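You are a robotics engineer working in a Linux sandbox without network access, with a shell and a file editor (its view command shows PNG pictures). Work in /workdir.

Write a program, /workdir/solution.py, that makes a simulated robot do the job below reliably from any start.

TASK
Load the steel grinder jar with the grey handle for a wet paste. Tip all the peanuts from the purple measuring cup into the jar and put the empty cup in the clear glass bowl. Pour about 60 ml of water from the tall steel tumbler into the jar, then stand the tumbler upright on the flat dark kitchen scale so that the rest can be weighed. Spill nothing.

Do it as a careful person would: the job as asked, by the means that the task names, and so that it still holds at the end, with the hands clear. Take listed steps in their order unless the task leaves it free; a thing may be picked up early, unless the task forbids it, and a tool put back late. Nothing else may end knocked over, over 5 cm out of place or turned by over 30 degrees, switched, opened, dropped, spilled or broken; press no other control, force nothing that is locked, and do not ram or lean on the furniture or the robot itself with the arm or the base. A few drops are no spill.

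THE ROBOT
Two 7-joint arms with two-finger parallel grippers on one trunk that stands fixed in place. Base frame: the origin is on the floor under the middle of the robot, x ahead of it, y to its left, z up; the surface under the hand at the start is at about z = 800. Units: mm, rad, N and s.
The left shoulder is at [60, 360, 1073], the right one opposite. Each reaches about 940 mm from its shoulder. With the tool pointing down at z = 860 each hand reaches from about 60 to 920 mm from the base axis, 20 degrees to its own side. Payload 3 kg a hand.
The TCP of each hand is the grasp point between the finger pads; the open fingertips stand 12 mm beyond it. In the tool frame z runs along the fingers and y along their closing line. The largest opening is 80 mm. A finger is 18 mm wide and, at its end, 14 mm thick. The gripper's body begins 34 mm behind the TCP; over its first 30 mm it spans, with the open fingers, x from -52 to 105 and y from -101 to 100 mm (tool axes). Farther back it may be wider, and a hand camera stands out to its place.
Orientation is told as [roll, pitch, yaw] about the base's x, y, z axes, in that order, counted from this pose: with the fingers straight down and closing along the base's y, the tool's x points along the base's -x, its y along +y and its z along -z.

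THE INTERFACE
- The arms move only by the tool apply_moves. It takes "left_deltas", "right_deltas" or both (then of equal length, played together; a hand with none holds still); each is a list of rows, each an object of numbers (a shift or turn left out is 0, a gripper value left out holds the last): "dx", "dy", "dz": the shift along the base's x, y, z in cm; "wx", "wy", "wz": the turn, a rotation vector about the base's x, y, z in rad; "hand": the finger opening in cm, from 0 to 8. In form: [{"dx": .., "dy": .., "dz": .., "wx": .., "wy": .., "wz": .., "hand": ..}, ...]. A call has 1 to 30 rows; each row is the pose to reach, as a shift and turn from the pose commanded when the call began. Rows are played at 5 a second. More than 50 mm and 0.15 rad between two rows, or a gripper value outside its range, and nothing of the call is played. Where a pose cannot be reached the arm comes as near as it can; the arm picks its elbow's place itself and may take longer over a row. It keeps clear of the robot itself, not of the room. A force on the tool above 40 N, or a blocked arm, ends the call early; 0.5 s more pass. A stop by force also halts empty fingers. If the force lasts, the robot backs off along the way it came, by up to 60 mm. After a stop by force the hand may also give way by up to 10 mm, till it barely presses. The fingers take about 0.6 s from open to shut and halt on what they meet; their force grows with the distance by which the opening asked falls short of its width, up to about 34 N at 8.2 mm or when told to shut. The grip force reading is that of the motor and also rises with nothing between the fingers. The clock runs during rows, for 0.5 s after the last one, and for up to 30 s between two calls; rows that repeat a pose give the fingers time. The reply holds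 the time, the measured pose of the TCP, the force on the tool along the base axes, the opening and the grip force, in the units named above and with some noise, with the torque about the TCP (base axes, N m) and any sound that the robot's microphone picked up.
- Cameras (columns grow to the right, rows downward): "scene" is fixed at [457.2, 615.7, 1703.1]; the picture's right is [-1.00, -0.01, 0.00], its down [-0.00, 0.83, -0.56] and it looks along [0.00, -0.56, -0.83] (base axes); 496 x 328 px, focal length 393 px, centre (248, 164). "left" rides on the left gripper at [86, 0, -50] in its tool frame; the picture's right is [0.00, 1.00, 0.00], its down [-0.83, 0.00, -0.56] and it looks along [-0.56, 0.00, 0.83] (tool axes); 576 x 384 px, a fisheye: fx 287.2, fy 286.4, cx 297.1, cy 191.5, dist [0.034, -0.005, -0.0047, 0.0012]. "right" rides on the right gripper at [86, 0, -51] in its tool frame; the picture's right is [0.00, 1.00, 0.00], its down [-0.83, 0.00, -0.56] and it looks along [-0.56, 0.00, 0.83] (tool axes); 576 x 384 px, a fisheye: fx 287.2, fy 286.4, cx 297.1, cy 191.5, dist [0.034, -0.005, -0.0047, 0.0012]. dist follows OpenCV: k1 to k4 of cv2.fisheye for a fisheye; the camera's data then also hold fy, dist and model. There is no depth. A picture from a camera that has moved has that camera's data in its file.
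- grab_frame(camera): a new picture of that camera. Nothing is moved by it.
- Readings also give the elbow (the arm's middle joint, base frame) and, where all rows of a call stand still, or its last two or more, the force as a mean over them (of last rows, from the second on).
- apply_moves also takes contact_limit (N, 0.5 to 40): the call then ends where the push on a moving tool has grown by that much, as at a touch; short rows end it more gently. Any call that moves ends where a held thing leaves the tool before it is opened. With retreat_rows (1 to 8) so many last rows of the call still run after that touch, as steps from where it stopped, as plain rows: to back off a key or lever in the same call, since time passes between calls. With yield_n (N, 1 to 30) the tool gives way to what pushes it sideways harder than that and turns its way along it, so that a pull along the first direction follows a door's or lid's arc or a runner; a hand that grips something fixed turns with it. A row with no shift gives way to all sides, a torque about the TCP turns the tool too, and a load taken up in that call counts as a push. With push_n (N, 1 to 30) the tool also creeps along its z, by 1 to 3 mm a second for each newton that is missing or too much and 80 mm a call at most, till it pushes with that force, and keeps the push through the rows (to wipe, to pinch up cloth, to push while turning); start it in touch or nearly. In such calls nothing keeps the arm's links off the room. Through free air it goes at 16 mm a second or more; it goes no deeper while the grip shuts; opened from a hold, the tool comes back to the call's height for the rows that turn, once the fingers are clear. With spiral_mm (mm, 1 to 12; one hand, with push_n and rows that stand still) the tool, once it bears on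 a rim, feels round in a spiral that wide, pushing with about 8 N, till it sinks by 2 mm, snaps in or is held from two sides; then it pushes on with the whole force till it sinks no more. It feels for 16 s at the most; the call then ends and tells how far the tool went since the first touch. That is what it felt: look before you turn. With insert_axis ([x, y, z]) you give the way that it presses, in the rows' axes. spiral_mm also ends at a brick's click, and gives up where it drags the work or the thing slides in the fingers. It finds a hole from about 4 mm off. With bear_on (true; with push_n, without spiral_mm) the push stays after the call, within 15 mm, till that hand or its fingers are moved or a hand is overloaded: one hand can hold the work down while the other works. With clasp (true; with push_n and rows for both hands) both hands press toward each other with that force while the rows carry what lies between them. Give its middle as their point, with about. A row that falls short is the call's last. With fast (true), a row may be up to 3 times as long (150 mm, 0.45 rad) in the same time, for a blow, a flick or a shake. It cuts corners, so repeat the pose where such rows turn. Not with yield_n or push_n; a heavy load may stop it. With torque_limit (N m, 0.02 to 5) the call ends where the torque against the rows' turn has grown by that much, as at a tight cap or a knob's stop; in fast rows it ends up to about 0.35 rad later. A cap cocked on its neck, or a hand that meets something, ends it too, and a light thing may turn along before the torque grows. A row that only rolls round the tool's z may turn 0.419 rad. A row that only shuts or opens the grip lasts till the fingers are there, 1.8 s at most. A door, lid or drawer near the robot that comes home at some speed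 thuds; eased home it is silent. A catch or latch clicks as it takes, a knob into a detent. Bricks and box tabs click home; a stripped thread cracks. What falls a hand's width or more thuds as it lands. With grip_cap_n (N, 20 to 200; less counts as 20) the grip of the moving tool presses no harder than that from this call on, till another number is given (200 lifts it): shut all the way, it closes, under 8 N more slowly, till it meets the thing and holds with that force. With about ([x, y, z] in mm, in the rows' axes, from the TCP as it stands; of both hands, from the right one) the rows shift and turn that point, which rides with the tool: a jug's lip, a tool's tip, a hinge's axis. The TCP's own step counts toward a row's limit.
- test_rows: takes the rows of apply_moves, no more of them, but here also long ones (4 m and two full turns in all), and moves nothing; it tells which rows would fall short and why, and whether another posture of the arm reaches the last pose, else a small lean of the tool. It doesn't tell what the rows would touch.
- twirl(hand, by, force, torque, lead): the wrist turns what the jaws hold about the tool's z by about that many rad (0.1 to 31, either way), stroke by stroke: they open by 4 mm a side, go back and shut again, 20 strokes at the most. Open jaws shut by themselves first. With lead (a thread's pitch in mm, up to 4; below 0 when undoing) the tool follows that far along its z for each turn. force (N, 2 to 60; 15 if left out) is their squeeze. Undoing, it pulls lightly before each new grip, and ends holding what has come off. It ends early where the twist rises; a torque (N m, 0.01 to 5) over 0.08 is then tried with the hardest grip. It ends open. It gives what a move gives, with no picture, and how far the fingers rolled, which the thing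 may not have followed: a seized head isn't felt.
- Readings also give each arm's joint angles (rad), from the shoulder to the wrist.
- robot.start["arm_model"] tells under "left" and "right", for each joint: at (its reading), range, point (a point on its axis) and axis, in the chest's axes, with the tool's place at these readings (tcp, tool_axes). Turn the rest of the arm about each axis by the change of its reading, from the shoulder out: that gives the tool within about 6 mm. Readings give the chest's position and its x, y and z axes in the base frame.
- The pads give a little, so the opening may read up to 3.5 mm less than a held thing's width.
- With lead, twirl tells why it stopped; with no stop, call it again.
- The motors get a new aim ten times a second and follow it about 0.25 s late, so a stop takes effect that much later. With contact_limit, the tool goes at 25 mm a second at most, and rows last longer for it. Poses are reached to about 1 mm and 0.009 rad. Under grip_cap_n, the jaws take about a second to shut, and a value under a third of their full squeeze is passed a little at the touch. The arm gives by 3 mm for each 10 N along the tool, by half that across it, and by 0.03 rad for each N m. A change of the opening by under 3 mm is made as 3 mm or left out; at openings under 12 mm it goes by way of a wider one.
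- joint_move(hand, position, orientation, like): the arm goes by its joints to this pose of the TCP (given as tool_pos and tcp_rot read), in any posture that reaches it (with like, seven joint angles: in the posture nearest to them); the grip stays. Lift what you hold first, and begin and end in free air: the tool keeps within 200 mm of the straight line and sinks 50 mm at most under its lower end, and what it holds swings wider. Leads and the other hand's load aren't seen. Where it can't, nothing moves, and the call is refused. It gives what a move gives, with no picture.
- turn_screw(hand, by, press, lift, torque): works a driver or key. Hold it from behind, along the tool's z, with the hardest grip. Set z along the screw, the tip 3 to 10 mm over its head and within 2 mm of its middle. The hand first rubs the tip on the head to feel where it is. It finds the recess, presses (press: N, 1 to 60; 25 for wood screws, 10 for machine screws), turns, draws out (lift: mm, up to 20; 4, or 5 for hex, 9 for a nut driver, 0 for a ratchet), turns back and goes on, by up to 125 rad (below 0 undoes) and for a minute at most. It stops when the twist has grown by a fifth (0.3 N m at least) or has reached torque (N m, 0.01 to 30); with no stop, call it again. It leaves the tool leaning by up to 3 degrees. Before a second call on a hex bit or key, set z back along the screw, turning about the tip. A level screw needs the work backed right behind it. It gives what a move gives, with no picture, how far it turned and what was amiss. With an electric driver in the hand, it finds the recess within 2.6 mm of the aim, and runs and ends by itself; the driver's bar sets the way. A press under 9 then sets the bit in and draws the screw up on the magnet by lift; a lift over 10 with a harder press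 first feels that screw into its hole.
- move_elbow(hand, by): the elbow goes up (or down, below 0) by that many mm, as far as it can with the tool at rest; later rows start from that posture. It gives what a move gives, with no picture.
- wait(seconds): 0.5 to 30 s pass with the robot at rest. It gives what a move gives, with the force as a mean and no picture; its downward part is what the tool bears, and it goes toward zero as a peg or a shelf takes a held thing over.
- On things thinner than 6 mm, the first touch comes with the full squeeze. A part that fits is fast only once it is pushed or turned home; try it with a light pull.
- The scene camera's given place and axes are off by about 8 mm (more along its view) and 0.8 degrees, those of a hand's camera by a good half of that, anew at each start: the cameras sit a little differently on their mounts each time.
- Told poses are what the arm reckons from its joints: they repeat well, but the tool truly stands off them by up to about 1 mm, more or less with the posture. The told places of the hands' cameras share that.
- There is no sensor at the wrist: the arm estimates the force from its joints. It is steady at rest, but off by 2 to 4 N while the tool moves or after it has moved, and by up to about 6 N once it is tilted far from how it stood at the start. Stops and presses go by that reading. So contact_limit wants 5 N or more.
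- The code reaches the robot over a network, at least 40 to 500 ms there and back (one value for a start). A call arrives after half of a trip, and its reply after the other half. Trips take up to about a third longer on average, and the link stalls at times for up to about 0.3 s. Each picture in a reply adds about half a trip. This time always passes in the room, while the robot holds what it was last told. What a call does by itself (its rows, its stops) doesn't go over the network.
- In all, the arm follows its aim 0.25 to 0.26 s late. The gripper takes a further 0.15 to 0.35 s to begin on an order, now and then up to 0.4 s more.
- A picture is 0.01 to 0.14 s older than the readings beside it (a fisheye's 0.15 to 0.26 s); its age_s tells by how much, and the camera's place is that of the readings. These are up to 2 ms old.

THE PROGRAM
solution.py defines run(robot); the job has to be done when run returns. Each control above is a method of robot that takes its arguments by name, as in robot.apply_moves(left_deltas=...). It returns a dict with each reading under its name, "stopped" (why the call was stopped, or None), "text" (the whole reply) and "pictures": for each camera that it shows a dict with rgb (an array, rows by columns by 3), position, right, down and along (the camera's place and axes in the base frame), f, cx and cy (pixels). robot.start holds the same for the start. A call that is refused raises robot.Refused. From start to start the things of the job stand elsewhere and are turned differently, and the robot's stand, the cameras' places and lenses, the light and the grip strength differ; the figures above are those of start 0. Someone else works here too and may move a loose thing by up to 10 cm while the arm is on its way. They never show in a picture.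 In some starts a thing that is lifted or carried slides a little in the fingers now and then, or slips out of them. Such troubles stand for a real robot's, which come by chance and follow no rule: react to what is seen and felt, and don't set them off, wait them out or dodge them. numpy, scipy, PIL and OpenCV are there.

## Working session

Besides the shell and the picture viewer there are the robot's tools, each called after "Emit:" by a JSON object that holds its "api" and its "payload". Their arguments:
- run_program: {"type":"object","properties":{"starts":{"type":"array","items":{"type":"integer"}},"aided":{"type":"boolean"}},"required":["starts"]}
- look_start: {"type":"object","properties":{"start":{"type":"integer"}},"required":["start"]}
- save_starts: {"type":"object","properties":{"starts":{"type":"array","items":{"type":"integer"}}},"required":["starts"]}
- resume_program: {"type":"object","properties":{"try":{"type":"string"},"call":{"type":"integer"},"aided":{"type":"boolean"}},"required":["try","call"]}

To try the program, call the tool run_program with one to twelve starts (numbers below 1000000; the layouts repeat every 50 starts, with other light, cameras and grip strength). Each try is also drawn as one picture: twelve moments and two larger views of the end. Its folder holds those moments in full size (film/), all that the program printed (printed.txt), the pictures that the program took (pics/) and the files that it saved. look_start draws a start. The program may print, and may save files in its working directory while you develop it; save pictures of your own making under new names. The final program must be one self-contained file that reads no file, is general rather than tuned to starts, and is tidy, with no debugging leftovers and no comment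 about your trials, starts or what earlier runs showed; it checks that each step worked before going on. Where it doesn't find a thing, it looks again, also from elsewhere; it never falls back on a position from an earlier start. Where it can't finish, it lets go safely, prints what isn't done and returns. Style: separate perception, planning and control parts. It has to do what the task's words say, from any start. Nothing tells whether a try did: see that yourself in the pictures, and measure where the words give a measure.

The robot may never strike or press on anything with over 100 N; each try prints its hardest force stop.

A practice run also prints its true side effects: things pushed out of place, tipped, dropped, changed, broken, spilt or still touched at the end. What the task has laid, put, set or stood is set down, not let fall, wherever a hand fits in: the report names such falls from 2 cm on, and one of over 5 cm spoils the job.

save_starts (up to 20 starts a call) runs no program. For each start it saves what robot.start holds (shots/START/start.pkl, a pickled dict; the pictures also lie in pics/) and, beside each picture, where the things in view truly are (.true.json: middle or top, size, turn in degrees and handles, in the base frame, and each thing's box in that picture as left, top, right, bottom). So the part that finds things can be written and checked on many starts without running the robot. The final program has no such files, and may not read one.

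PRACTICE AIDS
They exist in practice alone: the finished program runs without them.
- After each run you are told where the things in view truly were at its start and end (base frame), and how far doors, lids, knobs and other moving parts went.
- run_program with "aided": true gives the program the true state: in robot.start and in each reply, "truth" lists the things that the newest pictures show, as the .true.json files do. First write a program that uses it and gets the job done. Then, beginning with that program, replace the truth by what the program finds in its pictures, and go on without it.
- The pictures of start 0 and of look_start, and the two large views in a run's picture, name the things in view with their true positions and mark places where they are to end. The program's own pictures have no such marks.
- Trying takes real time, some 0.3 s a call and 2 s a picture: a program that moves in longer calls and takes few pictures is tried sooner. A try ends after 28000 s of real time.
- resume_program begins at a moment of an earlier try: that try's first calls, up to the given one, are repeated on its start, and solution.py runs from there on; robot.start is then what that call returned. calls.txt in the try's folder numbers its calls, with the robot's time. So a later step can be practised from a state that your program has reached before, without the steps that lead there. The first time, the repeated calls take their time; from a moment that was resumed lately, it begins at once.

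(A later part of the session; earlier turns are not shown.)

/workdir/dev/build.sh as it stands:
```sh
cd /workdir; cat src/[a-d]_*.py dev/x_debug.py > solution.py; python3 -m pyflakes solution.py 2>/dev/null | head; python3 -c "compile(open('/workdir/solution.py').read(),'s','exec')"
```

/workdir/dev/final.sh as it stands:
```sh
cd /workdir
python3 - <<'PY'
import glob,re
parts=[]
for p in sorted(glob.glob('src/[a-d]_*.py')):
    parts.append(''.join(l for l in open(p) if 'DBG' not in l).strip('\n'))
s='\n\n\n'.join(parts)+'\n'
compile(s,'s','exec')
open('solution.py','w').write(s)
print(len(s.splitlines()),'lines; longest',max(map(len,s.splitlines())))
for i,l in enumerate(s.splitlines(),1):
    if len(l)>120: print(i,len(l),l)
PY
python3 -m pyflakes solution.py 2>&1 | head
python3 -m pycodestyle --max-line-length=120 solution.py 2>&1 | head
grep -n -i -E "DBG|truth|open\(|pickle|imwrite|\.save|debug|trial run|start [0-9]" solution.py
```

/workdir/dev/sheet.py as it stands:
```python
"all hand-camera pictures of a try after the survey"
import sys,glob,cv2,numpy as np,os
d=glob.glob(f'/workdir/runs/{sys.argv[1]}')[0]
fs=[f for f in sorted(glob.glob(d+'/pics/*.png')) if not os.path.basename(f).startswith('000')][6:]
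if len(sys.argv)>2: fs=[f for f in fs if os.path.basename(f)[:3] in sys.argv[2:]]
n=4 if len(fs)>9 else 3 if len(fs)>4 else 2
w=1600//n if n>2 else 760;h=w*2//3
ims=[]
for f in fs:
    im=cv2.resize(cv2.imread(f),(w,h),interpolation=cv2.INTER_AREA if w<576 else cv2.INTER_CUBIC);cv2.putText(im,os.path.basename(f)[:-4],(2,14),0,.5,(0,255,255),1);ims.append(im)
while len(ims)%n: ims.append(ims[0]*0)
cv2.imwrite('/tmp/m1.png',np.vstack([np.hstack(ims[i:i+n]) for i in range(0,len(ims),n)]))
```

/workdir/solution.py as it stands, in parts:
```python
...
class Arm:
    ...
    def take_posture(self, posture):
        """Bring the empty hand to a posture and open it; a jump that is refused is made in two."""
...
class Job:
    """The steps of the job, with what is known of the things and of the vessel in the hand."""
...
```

```bash
cd /workdir; cat > dev/y_aloft.py <<'EOF'


def _run(robot):
    job = Job(robot)
    print('from', job.arm.pose[:3, 3])
    job.arm.take_posture(job.arm.chain.rest)
    print('to', job.arm.pose[:3, 3])
EOF
sh dev/build.sh; cat dev/y_aloft.py >> solution.py
```

```text
(no output)
```

Emit:
{"api": "resume_program", "payload": {"try": "046_start22", "call": 100, "aided": true}}

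```text
start 22: the program ran to its end; ended at 283 s after 4 calls; force stops 0; side effects: none; picture: runs/051_start22/film.png
truly, at the start (base frame, mm): measuring cup middle [481.0, -66.0, 817.0], turned 146.0 degrees; grinder jar middle [722.0, 33.0, 856.0], turned 19.0 degrees; glass mixing bowl middle [294.0, -256.0, 844.0], turned 180.0 degrees; water tumbler middle [290.0, -19.0, 848.0], turned 14.0 degrees; kitchen scale pan top [378.0, 300.0, 818.0], turned -90.0 degrees; lid latch middle [653.0, 10.0, 904.0], slid to 0.0 (shut 0.0, open 9.0); grinder jar lid middle [595.0, 335.0, 823.0], turned -90.0 degrees; jar spindle middle [744.0, 40.0, 831.0], turned to -0.0 degrees (shut 0.0, open 360.0); pulse button middle [740.0, 431.0, 874.0], slid to -0.0 (shut 0.0, open 4.0); kitchen scale middle [360.0, 300.0, 809.0], turned -90.0 degrees; drive coupler middle [840.0, 470.0, 954.0], turned to -0.0 degrees (shut 0.0, open 360.0)
truly, at the end (base frame, mm): measuring cup middle [287.0, -238.0, 826.0], turned 76.0 degrees; grinder jar middle [722.0, 33.0, 856.0], turned 19.0 degrees; glass mixing bowl middle [294.0, -256.0, 844.0], turned 179.0 degrees; water tumbler middle [290.0, -19.0, 848.0], turned 14.0 degrees; kitchen scale pan top [378.0, 300.0, 818.0], turned -90.0 degrees
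truly, parts that move: lid latch slides from 0 (shut) to 9 (open) mm: 0 at the start, 0 to 0 on the way, 0 at the end; jar spindle turns from 0 (shut) to 360 (open) degrees: -0 at the start, -0 to -0 on the way, -0 at the end; pulse button slides from 0 (shut) to 4 (open) mm: -0 at the start, -0 to -0 on the way, -0 at the end; drive coupler turns from 0 (shut) to 360 (open) degrees: -0 at the start, -0 to -0 on the way, -0 at the end
from [ 274.6 -276.7  950.5]
to [ 269.8  669.8 1220. ]
```

```bash
cd /workdir; cat runs/051_start22/log.txt; cat > dev/y_loose.py <<'EOF'


_firm = Job.firm
_put_back = Job.put_back
DONE = set()
def firm(self):
    return _firm(self) and self.name in DONE
def put_back(self, planner):
    pours = self.grip.pours
    _put_back(self, planner)
    if pours: DONE.add(self.name)
    print('put back', self.name, pours)
Job.firm = firm
Job.put_back = put_back
EOF
sh dev/build.sh; cat dev/y_loose.py >> solution.py
```

```text
 273.4   go_aloft<jump<take_posture<_run l [269.0, -261.2, 985.9] w 69.7 g 0.1 F [-0.4, 0.1, -1.3] q [ 0.38  0.5   0.91  1.92 -0.29  0.73 -3.04]  left hand out of reach, approached as far as the arm can: row 3 (row 3: the arm would meet the other arm; short by 31.0 mm and 0.0 rad)
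 275.9   go_aloft<jump<take_posture<_run l [338.3, -137.8, 1110.0] w 69.7 g 0.0 F [-0.4, 0.4, -2.7] q [-0.28 -0.11  1.25  2.05  0.39  1.02 -3.65] 
 281.6   jump<take_posture<_run l [269.7, 669.8, 1220.0] w 69.7 g 0.1 F [-0.4, -1.2, -0.3] q [-0.95 -0.58 -0.02  2.25 -0.01  1.47 -0.01] 
 283.0   take_posture<_run l [269.8, 669.8, 1220.0] w 79.7 g 0.0 F [-0.5, -1.2, -0.3] q [-0.95 -0.58 -0.02  2.25 -0.01  1.47 -0.02] 
 283.0 real 10.732163429260254
```

Emit:
{"api": "run_program", "payload": {"starts": [103,112], "aided": true}}

```text
start 103: the program ran to its end; ended at 475 s after 206 calls; force stops 0; side effects: none; picture: runs/052_start103/film.png
truly, at the start (base frame, mm): measuring cup middle [576.0, -60.0, 817.0], turned -21.0 degrees; grinder jar middle [789.0, 153.0, 856.0], turned -143.0 degrees; glass mixing bowl middle [430.0, -423.0, 844.0], turned 57.0 degrees; water tumbler middle [427.0, 92.0, 848.0], turned -24.0 degrees; kitchen scale pan top [478.0, 300.0, 818.0], turned -90.0 degrees; lid latch middle [848.0, 196.0, 904.0], slid to 0.0 (shut 0.0, open 9.0); grinder jar lid middle [695.0, 335.0, 823.0], turned -90.0 degrees; pulse button middle [840.0, 431.0, 874.0], slid to -0.0 (shut 0.0, open 4.0); kitchen scale middle [460.0, 300.0, 809.0], turned -90.0 degrees; jar spindle middle [771.0, 139.0, 831.0], turned to -0.0 degrees (shut 0.0, open 360.0); steel bowl middle [665.0, 500.0, 828.0], turned -90.0 degrees; speed dial middle [835.0, 485.0, 868.0], turned to 0.0 degrees (shut 0.0, open 135.0); drive coupler middle [940.0, 470.0, 954.0], turned to -0.0 degrees (shut 0.0, open 360.0); tablespoon middle [721.0, -195.0, 809.0], turned -101.0 degrees; coconut slice middle [729.0, -139.0, 811.0], turned -102.0 degrees
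truly, at the end (base frame, mm): measuring cup middle [448.0, -419.0, 826.0], turned 49.0 degrees; grinder jar middle [789.0, 153.0, 856.0], turned -143.0 degrees; glass mixing bowl middle [430.0, -423.0, 844.0], turned 57.0 degrees; water tumbler middle [479.0, 302.0, 866.0], turned 51.0 degrees
truly, parts that move: lid latch slides from 0 (shut) to 9 (open) mm: 0 at the start, 0 to 0 on the way, 0 at the end; pulse button slides from 0 (shut) to 4 (open) mm: -0 at the start, -0 to -0 on the way, -0 at the end; jar spindle turns from 0 (shut) to 360 (open) degrees: -0 at the start, -0.1 to -0 on the way, -0.1 at the end; speed dial turns from 0 (shut) to 135 (open) degrees: 0 at the start, 0 to 0 on the way, 0 at the end; drive coupler turns from 0 (shut) to 360 (open) degrees: -0 at the start, -0 to -0 on the way, -0 at the end; kitchen scale tare button slides from 0 (shut) to 2 (open) mm: -0 at the start, -0 to -0 on the way, -0 at the end
put back cup True
put back tumbler True
Poured 57 ml of water.
The job is done.

start 112: the program ran to its end; ended at 573 s after 210 calls; force stops 0; side effects: none; picture: runs/052_start112/film.png
truly, at the start (base frame, mm): measuring cup middle [627.0, -83.0, 817.0], turned 73.0 degrees; grinder jar middle [820.0, 155.0, 856.0], turned 15.0 degrees; glass mixing bowl middle [491.0, -401.0, 844.0], turned 95.0 degrees; water tumbler middle [525.0, 56.0, 848.0], turned 119.0 degrees; kitchen scale pan top [528.0, 300.0, 818.0], turned -90.0 degrees; lid latch middle [749.0, 136.0, 904.0], slid to 0.0 (shut 0.0, open 9.0); grinder jar lid middle [745.0, 335.0, 823.0], turned -90.0 degrees
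truly, at the end (base frame, mm): measuring cup middle [488.0, -386.0, 824.0], turned 125.0 degrees; grinder jar middle [820.0, 155.0, 856.0], turned 15.0 degrees; glass mixing bowl middle [491.0, -401.0, 844.0], turned 95.0 degrees; water tumbler middle [520.0, 299.0, 866.0], turned 75.0 degrees; kitchen scale pan top [528.0, 300.0, 818.0], turned -90.0 degrees
truly, parts that move: lid latch slides from 0 (shut) to 9 (open) mm: 0 at the start, 0 to 0 on the way, 0 at the end; kitchen scale tare button slides from 0 (shut) to 2 (open) mm: -0 at the start, -0 to -0 on the way, -0 at the end; jar spindle turns from 0 (shut) to 360 (open) degrees: -0 at the start, -0 to -0 on the way, -0 at the end; pulse button slides from 0 (shut) to 4 (open) mm: -0 at the start, -0 to -0 on the way, -0 at the end; speed dial turns from 0 (shut) to 135 (open) degrees: 0 at the start, 0 to 0 on the way, 0 at the end; drive coupler turns from 0 (shut) to 360 (open) degrees: -0 at the start, -0 to -0 on the way, -0 at the end
put back cup True
put back cup True
put back tumbler True
Poured 57 ml of water.
The job is done.
```

```bash
cd /workdir; sh dev/final.sh; cmp solution.py dev/solution_clean_v4.py && echo same
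```

```text
1646 lines; longest 120
python3.13: No module named pyflakes
python3.13: No module named pycodestyle
same
```

Emit:
{"api": "run_program", "payload": {"starts": [30,31,32,33,34,35,36,37,38,39], "aided": false}}

```text
start 30: the program ran to its end; ended at 408 s after 152 calls; force stops 0; side effects: none; picture: runs/053_start30/film.png
truly, at the start (base frame, mm): measuring cup middle [366.0, -36.0, 817.0], turned -79.0 degrees; grinder jar middle [724.0, 98.0, 856.0], turned 126.0 degrees; glass mixing bowl middle [415.0, -413.0, 844.0], turned 171.0 degrees; water tumbler middle [493.0, 66.0, 848.0], turned 155.0 degrees; kitchen scale pan top [428.0, 250.0, 818.0], turned -90.0 degrees; drive coupler middle [890.0, 420.0, 954.0], turned to -0.0 degrees (shut 0.0, open 360.0); pulse button middle [790.0, 381.0, 874.0], slid to -0.0 (shut 0.0, open 4.0); speed dial middle [785.0, 435.0, 868.0], turned to 0.0 degrees (shut 0.0, open 135.0); grinder jar lid middle [645.0, 285.0, 823.0], turned -90.0 degrees
truly, at the end (base frame, mm): measuring cup middle [429.0, -403.0, 825.0], turned 3.0 degrees; grinder jar middle [724.0, 98.0, 856.0], turned 126.0 degrees; glass mixing bowl middle [415.0, -413.0, 844.0], turned 171.0 degrees; water tumbler middle [421.0, 250.0, 866.0], turned 152.0 degrees; kitchen scale pan top [428.0, 250.0, 818.0], turned -90.0 degrees
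truly, parts that move: drive coupler turns from 0 (shut) to 360 (open) degrees: -0 at the start, -0 to -0 on the way, -0 at the end; pulse button slides from 0 (shut) to 4 (open) mm: -0 at the start, -0 to -0 on the way, -0 at the end; speed dial turns from 0 (shut) to 135 (open) degrees: 0 at the start, 0 to 0 on the way, 0 at the end; lid latch slides from 0 (shut) to 9 (open) mm: 0 at the start, 0 to 0 on the way, 0 at the end; jar spindle turns from 0 (shut) to 360 (open) degrees: -0 at the start, -0 to -0 on the way, 0 at the end; kitchen scale tare button slides from 0 (shut) to 2 (open) mm: -0 at the start, -0 to -0 on the way, -0 at the end
Trying anew: the cup has slid.
Trying anew: not all of the peanuts have come out.
Trying anew: the cup has slid.
Poured 63 ml of water.
The job is done.

start 31: the program ran to its end; ended at 313 s after 124 calls; force stops 0; side effects: none; picture: runs/053_start31/film.png
truly, at the start (base frame, mm): measuring cup middle [478.0, -80.0, 817.0], turned -93.0 degrees; grinder jar middle [716.0, 58.0, 856.0], turned -54.0 degrees; glass mixing bowl middle [314.0, -248.0, 844.0], turned -78.0 degrees; water tumbler middle [652.0, 220.0, 848.0], turned 5.0 degrees; kitchen scale pan top [378.0, 300.0, 818.0], turned -90.0 degrees; tablespoon middle [621.0, -195.0, 809.0], turned -101.0 degrees; coconut slice middle [629.0, -139.0, 811.0], turned -102.0 degrees; coconut slice middle [640.0, -139.0, 808.0], turned -101.0 degrees; coconut slice middle [624.0, -128.0, 806.0], turned -101.0 degrees; lid latch middle [674.0, 117.0, 904.0], slid to 0.0 (shut 0.0, open 9.0)
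truly, at the end (base frame, mm): measuring cup middle [324.0, -238.0, 823.0], turned 34.0 degrees; glass mixing bowl middle [313.0, -244.0, 844.0], turned -77.0 degrees; water tumbler middle [377.0, 300.0, 866.0], turned 137.0 degrees; kitchen scale pan top [378.0, 300.0, 818.0], turned -90.0 degrees
truly, parts that move: lid latch slides from 0 (shut) to 9 (open) mm: 0 at the start, 0 to 0 on the way, 0 at the end; jar spindle turns from 0 (shut) to 360 (open) degrees: -0 at the start, -0 to -0 on the way, -0 at the end; pulse button slides from 0 (shut) to 4 (open) mm: -0 at the start, -0 to -0 on the way, -0 at the end; drive coupler turns from 0 (shut) to 360 (open) degrees: -0 at the start, -0 to -0 on the way, -0 at the end; speed dial turns from 0 (shut) to 135 (open) degrees: 0 at the start, 0 to 0 on the way, 0 at the end; kitchen scale tare button slides from 0 (shut) to 2 (open) mm: -0 at the start, -0 to -0 on the way, -0 at the end
Trying anew: not all of the peanuts have come out.
Poured 61 ml of water.
The job is done.

start 32: the program ran to its end; ended at 370 s after 151 calls; force stops 0; side effects: none; picture: runs/053_start32/film.png
truly, at the start (base frame, mm): measuring cup middle [584.0, 44.0, 817.0], turned 164.0 degrees; grinder jar middle [789.0, 37.0, 856.0], turned -12.0 degrees; glass mixing bowl middle [452.0, -411.0, 844.0], turned -168.0 degrees; water tumbler middle [417.0, -123.0, 848.0], turned -3.0 degrees; kitchen scale pan top [478.0, 250.0, 818.0], turned -90.0 degrees; lid latch middle [717.0, 53.0, 904.0], slid to 0.0 (shut 0.0, open 9.0); grinder jar lid middle [695.0, 285.0, 823.0], turned -90.0 degrees; jar spindle middle [811.0, 32.0, 831.0], turned to -0.0 degrees (shut 0.0, open 360.0); pulse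 button middle [840.0, 381.0, 874.0], slid to -0.0 (shut 0.0, open 4.0); kitchen scale middle [460.0, 250.0, 809.0], turned -90.0 degrees
truly, at the end (base frame, mm): measuring cup middle [458.0, -398.0, 823.0], turned 81.0 degrees; grinder jar middle [789.0, 37.0, 856.0], turned -12.0 degrees; glass mixing bowl middle [452.0, -411.0, 844.0], turned -168.0 degrees; water tumbler middle [473.0, 249.0, 866.0], turned 13.0 degrees; kitchen scale pan top [478.0, 250.0, 818.0], turned -90.0 degrees
truly, parts that move: lid latch slides from 0 (shut) to 9 (open) mm: 0 at the start, 0 to 0 on the way, 0 at the end; jar spindle turns from 0 (shut) to 360 (open) degrees: -0 at the start, -0 to -0 on the way, -0 at the end; pulse button slides from 0 (shut) to 4 (open) mm: -0 at the start, -0 to -0 on the way, -0 at the end; kitchen scale tare button slides from 0 (shut) to 2 (open) mm: -0 at the start, -0 to -0 on the way, -0 at the end; speed dial turns from 0 (shut) to 135 (open) degrees: 0 at the start, 0 to 0 on the way, 0 at the end
Trying anew: the left arm was stopped.
The cup has slipped out of the fingers.
Poured 66 ml of water.
The job is done.

start 33: the program ran to its end; ended at 262 s after 115 calls; force stops 0; side effects: none; picture: runs/053_start33/film.png
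truly, at the start (base frame, mm): measuring cup middle [423.0, -15.0, 817.0], turned -39.0 degrees; grinder jar middle [648.0, 119.0, 856.0], turned 99.0 degrees; glass mixing bowl middle [388.0, -241.0, 844.0], turned 91.0 degrees; water tumbler middle [382.0, 144.0, 848.0], turned 156.0 degrees; kitchen scale pan top [378.0, 300.0, 818.0], turned -90.0 degrees; lid latch middle [659.0, 47.0, 904.0], slid to 0.0 (shut 0.0, open 9.0); coconut slice middle [629.0, -139.0, 811.0], turned -102.0 degrees; coconut slice middle [624.0, -128.0, 806.0], turned -101.0 degrees; coconut slice middle [640.0, -139.0, 808.0], turned -101.0 degrees; tablespoon middle [621.0, -195.0, 809.0], turned -101.0 degrees
truly, at the end (base frame, mm): measuring cup middle [403.0, -242.0, 824.0], turned -29.0 degrees; grinder jar middle [648.0, 119.0, 856.0], turned 99.0 degrees; glass mixing bowl middle [388.0, -241.0, 844.0], turned 91.0 degrees; water tumbler middle [380.0, 299.0, 866.0], turned 166.0 degrees; kitchen scale pan top [378.0, 300.0, 818.0], turned -90.0 degrees
truly, parts that move: lid latch slides from 0 (shut) to 9 (open) mm: 0 at the start, 0 to 0 on the way, 0 at the end; jar spindle turns from 0 (shut) to 360 (open) degrees: -0 at the start, -0 to -0 on the way, -0 at the end; pulse button slides from 0 (shut) to 4 (open) mm: -0 at the start, -0 to -0 on the way, -0 at the end; drive coupler turns from 0 (shut) to 360 (open) degrees: -0 at the start, -0 to -0 on the way, -0 at the end; speed dial turns from 0 (shut) to 135 (open) degrees: 0 at the start, 0 to 0 on the way, 0 at the end; kitchen scale tare button slides from 0 (shut) to 2 (open) mm: -0 at the start, -0 to -0 on the way, -0 at the end
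Trying anew: not all of the peanuts have come out.
Poured 58 ml of water.
The job is done.

start 34: the program ran to its end; ended at 412 s after 157 calls; force stops 0; side effects: none; picture: runs/053_start34/film.png
truly, at the start (base frame, mm): measuring cup middle [500.0, -136.0, 817.0], turned 17.0 degrees; grinder jar middle [835.0, 59.0, 856.0], turned -82.0 degrees; glass mixing bowl middle [423.0, -416.0, 844.0], turned 11.0 degrees; water tumbler middle [638.0, 24.0, 848.0], turned -153.0 degrees; kitchen scale pan top [478.0, 250.0, 818.0], turned -90.0 degrees; lid latch middle [825.0, 132.0, 904.0], slid to 0.0 (shut 0.0, open 9.0); tablespoon middle [721.0, -245.0, 809.0], turned -101.0 degrees; coconut slice middle [729.0, -189.0, 811.0], turned -102.0 degrees; coconut slice middle [724.0, -178.0, 806.0], turned -101.0 degrees; coconut slice middle [740.0, -190.0, 808.0], turned -101.0 degrees
truly, at the end (base frame, mm): measuring cup middle [437.0, -408.0, 824.0], turned 2.0 degrees; grinder jar middle [835.0, 59.0, 856.0], turned -82.0 degrees; glass mixing bowl middle [423.0, -416.0, 844.0], turned 11.0 degrees; water tumbler middle [472.0, 246.0, 866.0], turned -123.0 degrees; kitchen scale pan top [478.0, 250.0, 818.0], turned -90.0 degrees
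truly, parts that move: lid latch slides from 0 (shut) to 9 (open) mm: 0 at the start, 0 to 0 on the way, 0 at the end; jar spindle turns from 0 (shut) to 360 (open) degrees: -0 at the start, -0.1 to -0 on the way, -0.1 at the end; kitchen scale tare button slides from 0 (shut) to 2 (open) mm: -0 at the start, -0 to -0 on the way, -0 at the end; pulse button slides from 0 (shut) to 4 (open) mm: -0 at the start, -0 to -0 on the way, -0 at the end; speed dial turns from 0 (shut) to 135 (open) degrees: 0 at the start, 0 to 0 on the way, 0 at the end; drive coupler turns from 0 (shut) to 360 (open) degrees: -0 at the start, -0 to -0 on the way, -0 at the end
Poured 66 ml of water.
The job is done.

start 35: the program ran to its end; ended at 352 s after 131 calls; force stops 0; side effects: none; picture: runs/053_start35/film.png
truly, at the start (base frame, mm): measuring cup middle [634.0, -17.0, 817.0], turned 93.0 degrees; grinder jar middle [767.0, 66.0, 856.0], turned -105.0 degrees; glass mixing bowl middle [356.0, -204.0, 844.0], turned 101.0 degrees; water tumbler middle [591.0, 217.0, 848.0], turned -6.0 degrees; kitchen scale pan top [428.0, 300.0, 818.0], turned -90.0 degrees
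truly, at the end (base frame, mm): measuring cup middle [347.0, -191.0, 824.0], turned 151.0 degrees; grinder jar middle [767.0, 66.0, 856.0], turned -105.0 degrees; glass mixing bowl middle [356.0, -204.0, 844.0], turned 101.0 degrees; water tumbler middle [421.0, 298.0, 866.0], turned -24.0 degrees; kitchen scale pan top [428.0, 300.0, 818.0], turned -90.0 degrees
truly, parts that move: jar spindle turns from 0 (shut) to 360 (open) degrees: -0 at the start, -0 to -0 on the way, -0 at the end; lid latch slides from 0 (shut) to 9 (open) mm: 0 at the start, 0 to 0 on the way, 0 at the end; kitchen scale tare button slides from 0 (shut) to 2 (open) mm: -0 at the start, -0 to -0 on the way, -0 at the end; pulse button slides from 0 (shut) to 4 (open) mm: -0 at the start, -0 to -0 on the way, -0 at the end; drive coupler turns from 0 (shut) to 360 (open) degrees: -0 at the start, -0 to -0 on the way, -0 at the end; speed dial turns from 0 (shut) to 135 (open) degrees: 0 at the start, 0 to 0 on the way, 0 at the end
Poured 61 ml of water.
The job is done.

start 36: the program ran to its end; ended at 221 s after 100 calls; force stops 0; side effects: none; picture: runs/053_start36/film.png
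truly, at the start (base frame, mm): measuring cup middle [520.0, -38.0, 817.0], turned -53.0 degrees; grinder jar middle [704.0, 207.0, 856.0], turned 89.0 degrees; glass mixing bowl middle [382.0, -307.0, 844.0], turned -170.0 degrees; water tumbler middle [362.0, 38.0, 848.0], turned -87.0 degrees; kitchen scale pan top [428.0, 350.0, 818.0], turned -90.0 degrees; tablespoon middle [671.0, -145.0, 809.0], turned -101.0 degrees; coconut slice middle [679.0, -89.0, 811.0], turned -102.0 degrees; coconut slice middle [674.0, -78.0, 806.0], turned -101.0 degrees; coconut slice middle [690.0, -90.0, 808.0], turned -101.0 degrees; grinder jar lid middle [645.0, 385.0, 823.0], turned -90.0 degrees
truly, at the end (base frame, mm): measuring cup middle [398.0, -296.0, 826.0], turned -3.0 degrees; grinder jar middle [704.0, 207.0, 856.0], turned 89.0 degrees; glass mixing bowl middle [382.0, -307.0, 844.0], turned -170.0 degrees; water tumbler middle [423.0, 348.0, 866.0], turned -72.0 degrees; kitchen scale pan top [428.0, 350.0, 818.0], turned -90.0 degrees
truly, parts that move: lid latch slides from 0 (shut) to 9 (open) mm: 0 at the start, 0 to 0 on the way, 0 at the end; jar spindle turns from 0 (shut) to 360 (open) degrees: -0 at the start, -0 to -0 on the way, -0 at the end; pulse button slides from 0 (shut) to 4 (open) mm: -0 at the start, -0 to -0 on the way, -0 at the end; kitchen scale tare button slides from 0 (shut) to 2 (open) mm: -0 at the start, -0 to -0 on the way, -0 at the end; speed dial turns from 0 (shut) to 135 (open) degrees: 0 at the start, 0 to 0 on the way, 0 at the end; drive coupler turns from 0 (shut) to 360 (open) degrees: -0 at the start, -0 to -0 on the way, -0 at the end
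Poured 58 ml of water.
The job is done.

start 37: the program ran to its end; ended at 400 s after 153 calls; force stops 0; side effects: none; picture: runs/053_start37/film.png
truly, at the start (base frame, mm): measuring cup middle [555.0, -283.0, 817.0], turned -68.0 degrees; grinder jar middle [835.0, 170.0, 856.0], turned -92.0 degrees; glass mixing bowl middle [387.0, -198.0, 844.0], turned 3.0 degrees; water tumbler middle [595.0, 39.0, 848.0], turned 155.0 degrees; kitchen scale pan top [478.0, 300.0, 818.0], turned -90.0 degrees; lid latch middle [838.0, 243.0, 904.0], slid to 0.0 (shut 0.0, open 9.0); grinder jar lid middle [695.0, 335.0, 823.0], turned -90.0 degrees; kitchen scale middle [460.0, 300.0, 809.0], turned -90.0 degrees; steel bowl middle [665.0, 500.0, 828.0], turned -90.0 degrees; pulse button middle [840.0, 431.0, 874.0], slid to -0.0 (shut 0.0, open 4.0); speed dial middle [835.0, 485.0, 868.0], turned to 0.0 degrees (shut 0.0, open 135.0); drive coupler middle [940.0, 470.0, 954.0], turned to -0.0 degrees (shut 0.0, open 360.0); kitchen scale tare button middle [374.0, 245.0, 819.0], slid to -0.0 (shut 0.0, open 2.0)
truly, at the end (base frame, mm): measuring cup middle [375.0, -190.0, 823.0], turned 164.0 degrees; grinder jar middle [835.0, 170.0, 856.0], turned -92.0 degrees; glass mixing bowl middle [387.0, -198.0, 844.0], turned 3.0 degrees; water tumbler middle [472.0, 297.0, 866.0], turned 169.0 degrees; kitchen scale pan top [478.0, 300.0, 818.0], turned -90.0 degrees
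truly, parts that move: lid latch slides from 0 (shut) to 9 (open) mm: 0 at the start, 0 to 0 on the way, 0 at the end; pulse button slides from 0 (shut) to 4 (open) mm: -0 at the start, -0 to -0 on the way, -0 at the end; speed dial turns from 0 (shut) to 135 (open) degrees: 0 at the start, 0 to 0 on the way, 0 at the end; drive coupler turns from 0 (shut) to 360 (open) degrees: -0 at the start, -0 to -0 on the way, -0 at the end; kitchen scale tare button slides from 0 (shut) to 2 (open) mm: -0 at the start, -0 to -0 on the way, -0 at the end; jar spindle turns from 0 (shut) to 360 (open) degrees: -0 at the start, -0 to -0 on the way, -0 at the end
Poured 58 ml of water.
The job is done.

start 38: the program ran to its end; ended at 335 s after 129 calls; force stops 0; side effects: none; picture: runs/053_start38/film.png
truly, at the start (base frame, mm): measuring cup middle [372.0, -37.0, 817.0], turned -92.0 degrees; grinder jar middle [796.0, -183.0, 856.0], turned 87.0 degrees; glass mixing bowl middle [396.0, -394.0, 844.0], turned 122.0 degrees; water tumbler middle [647.0, 176.0, 848.0], turned -92.0 degrees; kitchen scale pan top [428.0, 300.0, 818.0], turned -90.0 degrees; grinder jar lid middle [645.0, 335.0, 823.0], turned -90.0 degrees; kitchen scale middle [410.0, 300.0, 809.0], turned -90.0 degrees; pulse button middle [790.0, 431.0, 874.0], slid to -0.0 (shut 0.0, open 4.0); lid latch middle [792.0, -256.0, 904.0], slid to 0.0 (shut 0.0, open 9.0); steel bowl middle [615.0, 500.0, 828.0], turned -90.0 degrees; kitchen scale tare button middle [324.0, 245.0, 819.0], slid to -0.0 (shut 0.0, open 2.0); speed dial middle [785.0, 485.0, 868.0], turned to 0.0 degrees (shut 0.0, open 135.0); drive coupler middle [890.0, 470.0, 954.0], turned to -0.0 degrees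 (shut 0.0, open 360.0)
truly, at the end (base frame, mm): measuring cup middle [415.0, -398.0, 826.0], turned 24.0 degrees; grinder jar middle [796.0, -183.0, 856.0], turned 87.0 degrees; glass mixing bowl middle [396.0, -394.0, 844.0], turned 122.0 degrees; water tumbler middle [422.0, 301.0, 866.0], turned -76.0 degrees; kitchen scale pan top [428.0, 300.0, 818.0], turned -90.0 degrees
truly, parts that move: pulse button slides from 0 (shut) to 4 (open) mm: -0 at the start, -0 to -0 on the way, -0 at the end; lid latch slides from 0 (shut) to 9 (open) mm: 0 at the start, 0 to 0 on the way, 0 at the end; kitchen scale tare button slides from 0 (shut) to 2 (open) mm: -0 at the start, -0 to -0 on the way, -0 at the end; speed dial turns from 0 (shut) to 135 (open) degrees: 0 at the start, 0 to 0 on the way, 0 at the end; drive coupler turns from 0 (shut) to 360 (open) degrees: -0 at the start, -0 to -0 on the way, -0 at the end; jar spindle turns from 0 (shut) to 360 (open) degrees: -0 at the start, -0 to -0 on the way, -0 at the end
Poured 59 ml of water.
The job is done.

start 39: the program ran to its end; ended at 248 s after 106 calls; force stops 0; side effects: none; picture: runs/053_start39/film.png
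truly, at the start (base frame, mm): measuring cup middle [516.0, -94.0, 817.0], turned -138.0 degrees; grinder jar middle [798.0, 14.0, 856.0], turned -45.0 degrees; glass mixing bowl middle [507.0, -319.0, 844.0], turned 21.0 degrees; water tumbler middle [383.0, 71.0, 848.0], turned -124.0 degrees; kitchen scale pan top [478.0, 250.0, 818.0], turned -90.0 degrees; lid latch middle [746.0, 66.0, 904.0], slid to 0.0 (shut 0.0, open 9.0); kitchen scale middle [460.0, 250.0, 809.0], turned -90.0 degrees; kitchen scale tare button middle [374.0, 195.0, 819.0], slid to -0.0 (shut 0.0, open 2.0)
truly, at the end (base frame, mm): measuring cup middle [514.0, -299.0, 827.0], turned 111.0 degrees; grinder jar middle [798.0, 14.0, 856.0], turned -45.0 degrees; glass mixing bowl middle [507.0, -319.0, 844.0], turned 21.0 degrees; water tumbler middle [474.0, 247.0, 866.0], turned -137.0 degrees; kitchen scale pan top [478.0, 250.0, 818.0], turned -90.0 degrees
truly, parts that move: lid latch slides from 0 (shut) to 9 (open) mm: 0 at the start, 0 to 0 on the way, 0 at the end; kitchen scale tare button slides from 0 (shut) to 2 (open) mm: -0 at the start, -0 to -0 on the way, -0 at the end; jar spindle turns from 0 (shut) to 360 (open) degrees: -0 at the start, -0 to -0 on the way, 0 at the end; pulse button slides from 0 (shut) to 4 (open) mm: -0 at the start, -0 to -0 on the way, -0 at the end; speed dial turns from 0 (shut) to 135 (open) degrees: 0 at the start, 0 to 0 on the way, 0 at the end; drive coupler turns from 0 (shut) to 360 (open) degrees: -0 at the start, -0 to -0 on the way, -0 at the end
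Poured 69 ml of water.
The job is done.
```

```bash
cd /workdir/dev; python3 sheet.py 053_start39; ls ../runs/053_start39/pics | head -60; ls ../runs/053_start39/film
```

```text
000_left.json
000_left.png
000_right.json
000_right.png
000_scene.json
000_scene.png
005_right.json
005_right.png
009_right.json
009_right.png
013_right.json
013_right.png
019_left.json
019_left.png
023_left.json
023_left.png
027_left.json
027_left.png
035_right.json
035_right.png
039_right.json
039_right.png
047_right.json
047_right.png
051_right.json
051_right.png
056_right.json
056_right.png
066_right.json
066_right.png
071_right.json
071_right.png
074_right.json
074_right.png
081_right.json
081_right.png
090_left.json
090_left.png
093_left.json
093_left.png
100_left.json
100_left.png
104_left.json
104_left.png
106_left.json
106_left.png
109_left.json
109_left.png
114_left.json
114_left.png
119_left.json
119_left.png
122_left.json
122_left.png
129_left.json
129_left.png
00_0s.png
01_11s.png
02_32s.png
03_70s.png
04_83s.png
05_102s.png
06_117s.png
07_145s.png
08_166s.png
09_186s.png
10_228s.png
11_248s.png
```

View /tmp/m1.png

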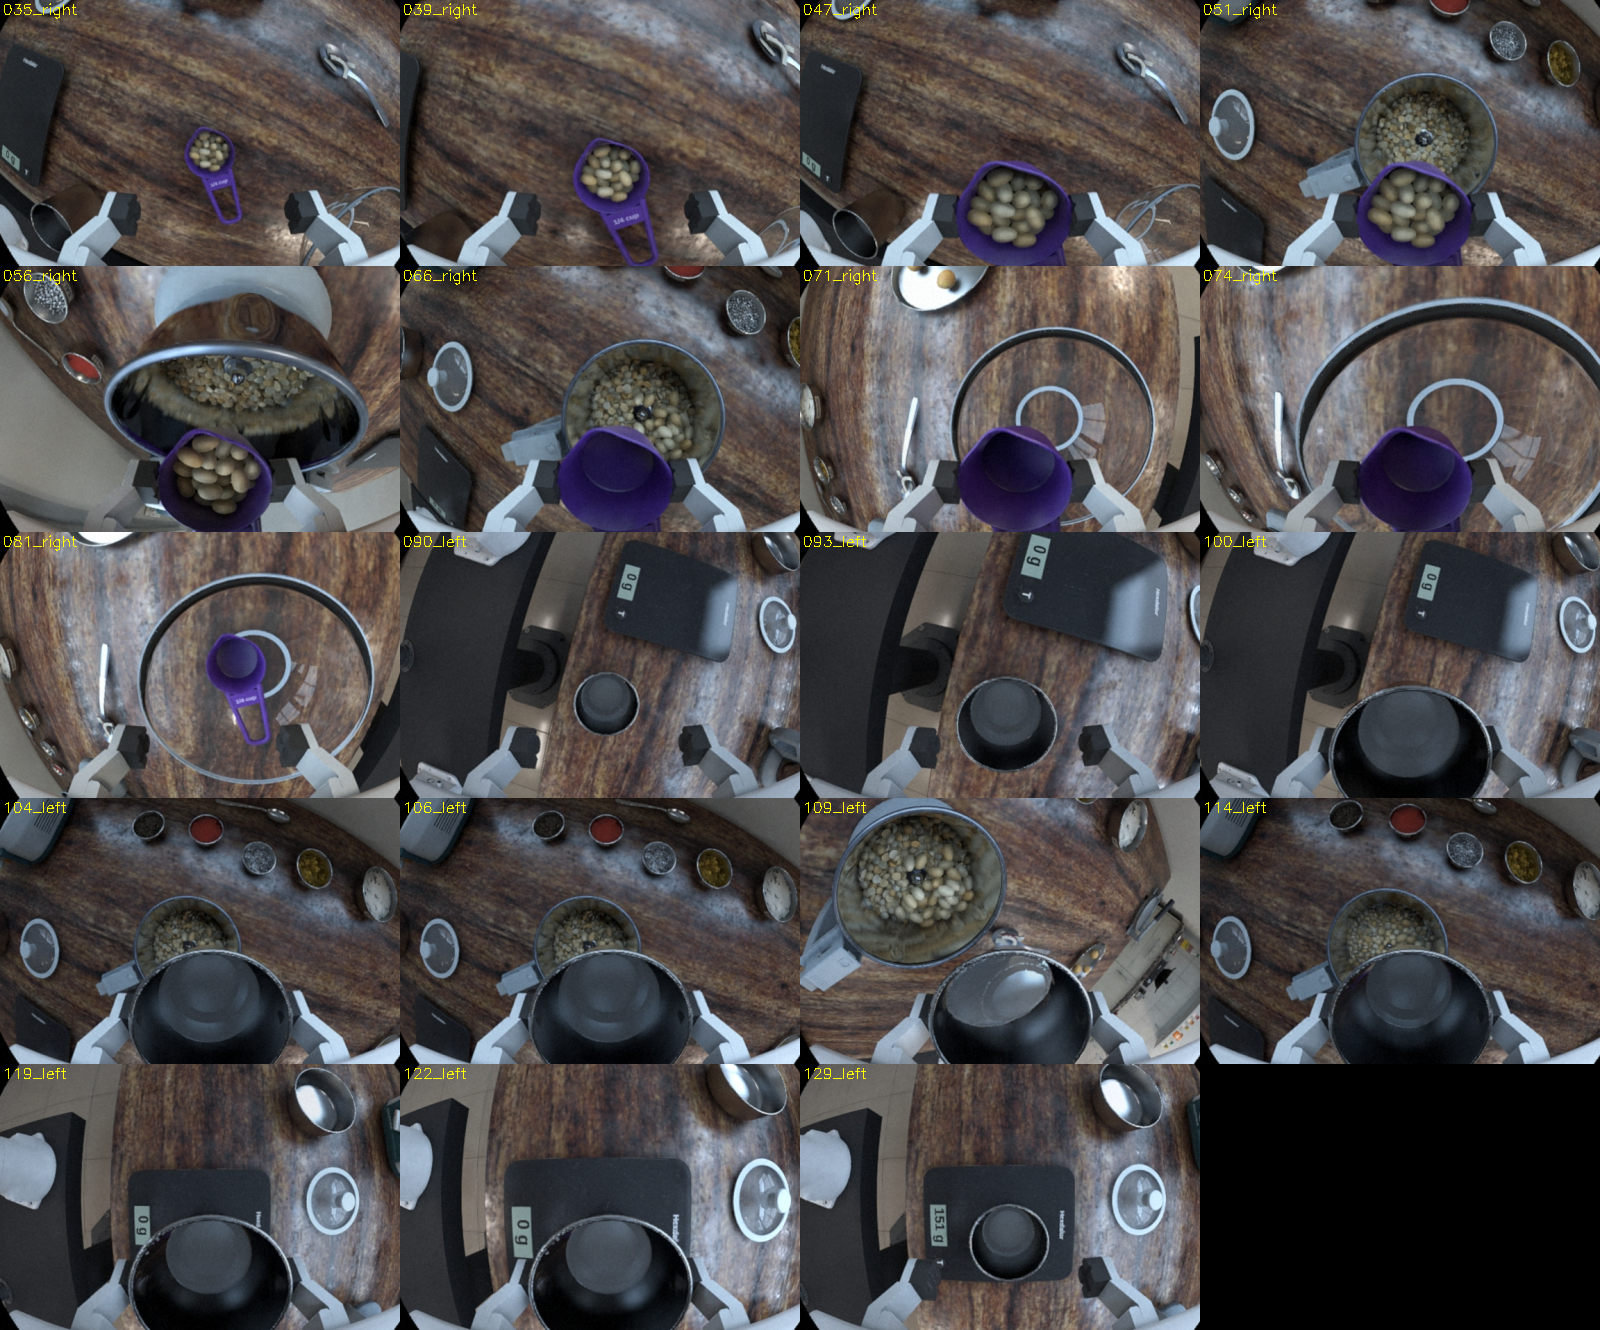

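```bash
cd /workdir/dev; cat ../runs/053_start39/pics/129_left.json; cat > ends.py <<'EOF'
"for every try of a run: the last picture over the bowl and the last picture of all"
import sys,glob,cv2,numpy as np,os,json,re
ds=sorted(glob.glob(f'/workdir/runs/{sys.argv[1]}_*'))
ims=[]
for d in ds:
    fs=[f for f in sorted(glob.glob(d+'/pics/*.png')) if not os.path.basename(f).startswith('000')][6:]
    def purple(f):
        im=cv2.imread(f).astype(float)[100:330,200:400];b,g,r=im[...,0],im[...,1],im[...,2]
        return (((b-g)/(b+g+20)>0.2)&(r>g)).sum()
    p=[purple(f) for f in fs]
    k=max(i for i in range(len(fs)) if p[i]>6000)+1
    for f in (fs[k],fs[-1]):
        im=cv2.imread(f)[30:384,90:490].copy();cv2.putText(im,d.split('_')[-1]+' '+os.path.basename(f)[:-4],(2,14),0,.5,(0,255,255),1);ims.append(im)
n=4
while len(ims)%n: ims.append(ims[0]*0)
cv2.imwrite('/tmp/m1.png',np.vstack([np.hstack(ims[i:i+n]) for i in range(0,len(ims),n)]))
EOF
python3 ends.py 053
```

```text
{"position": [473.6, 289.5, 1088.5], "right": [1.0, 0.0027, -0.0053], "down": [0.0027, -1.0, -0.0002], "along": [-0.0053, 0.0002, -1.0], "f": 287.2, "cx": 297.1, "cy": 191.5, "fy": 286.4, "dist": [0.034, -0.005, -0.0047, 0.0012], "model": "fisheye", "age_s": 0.189}
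```

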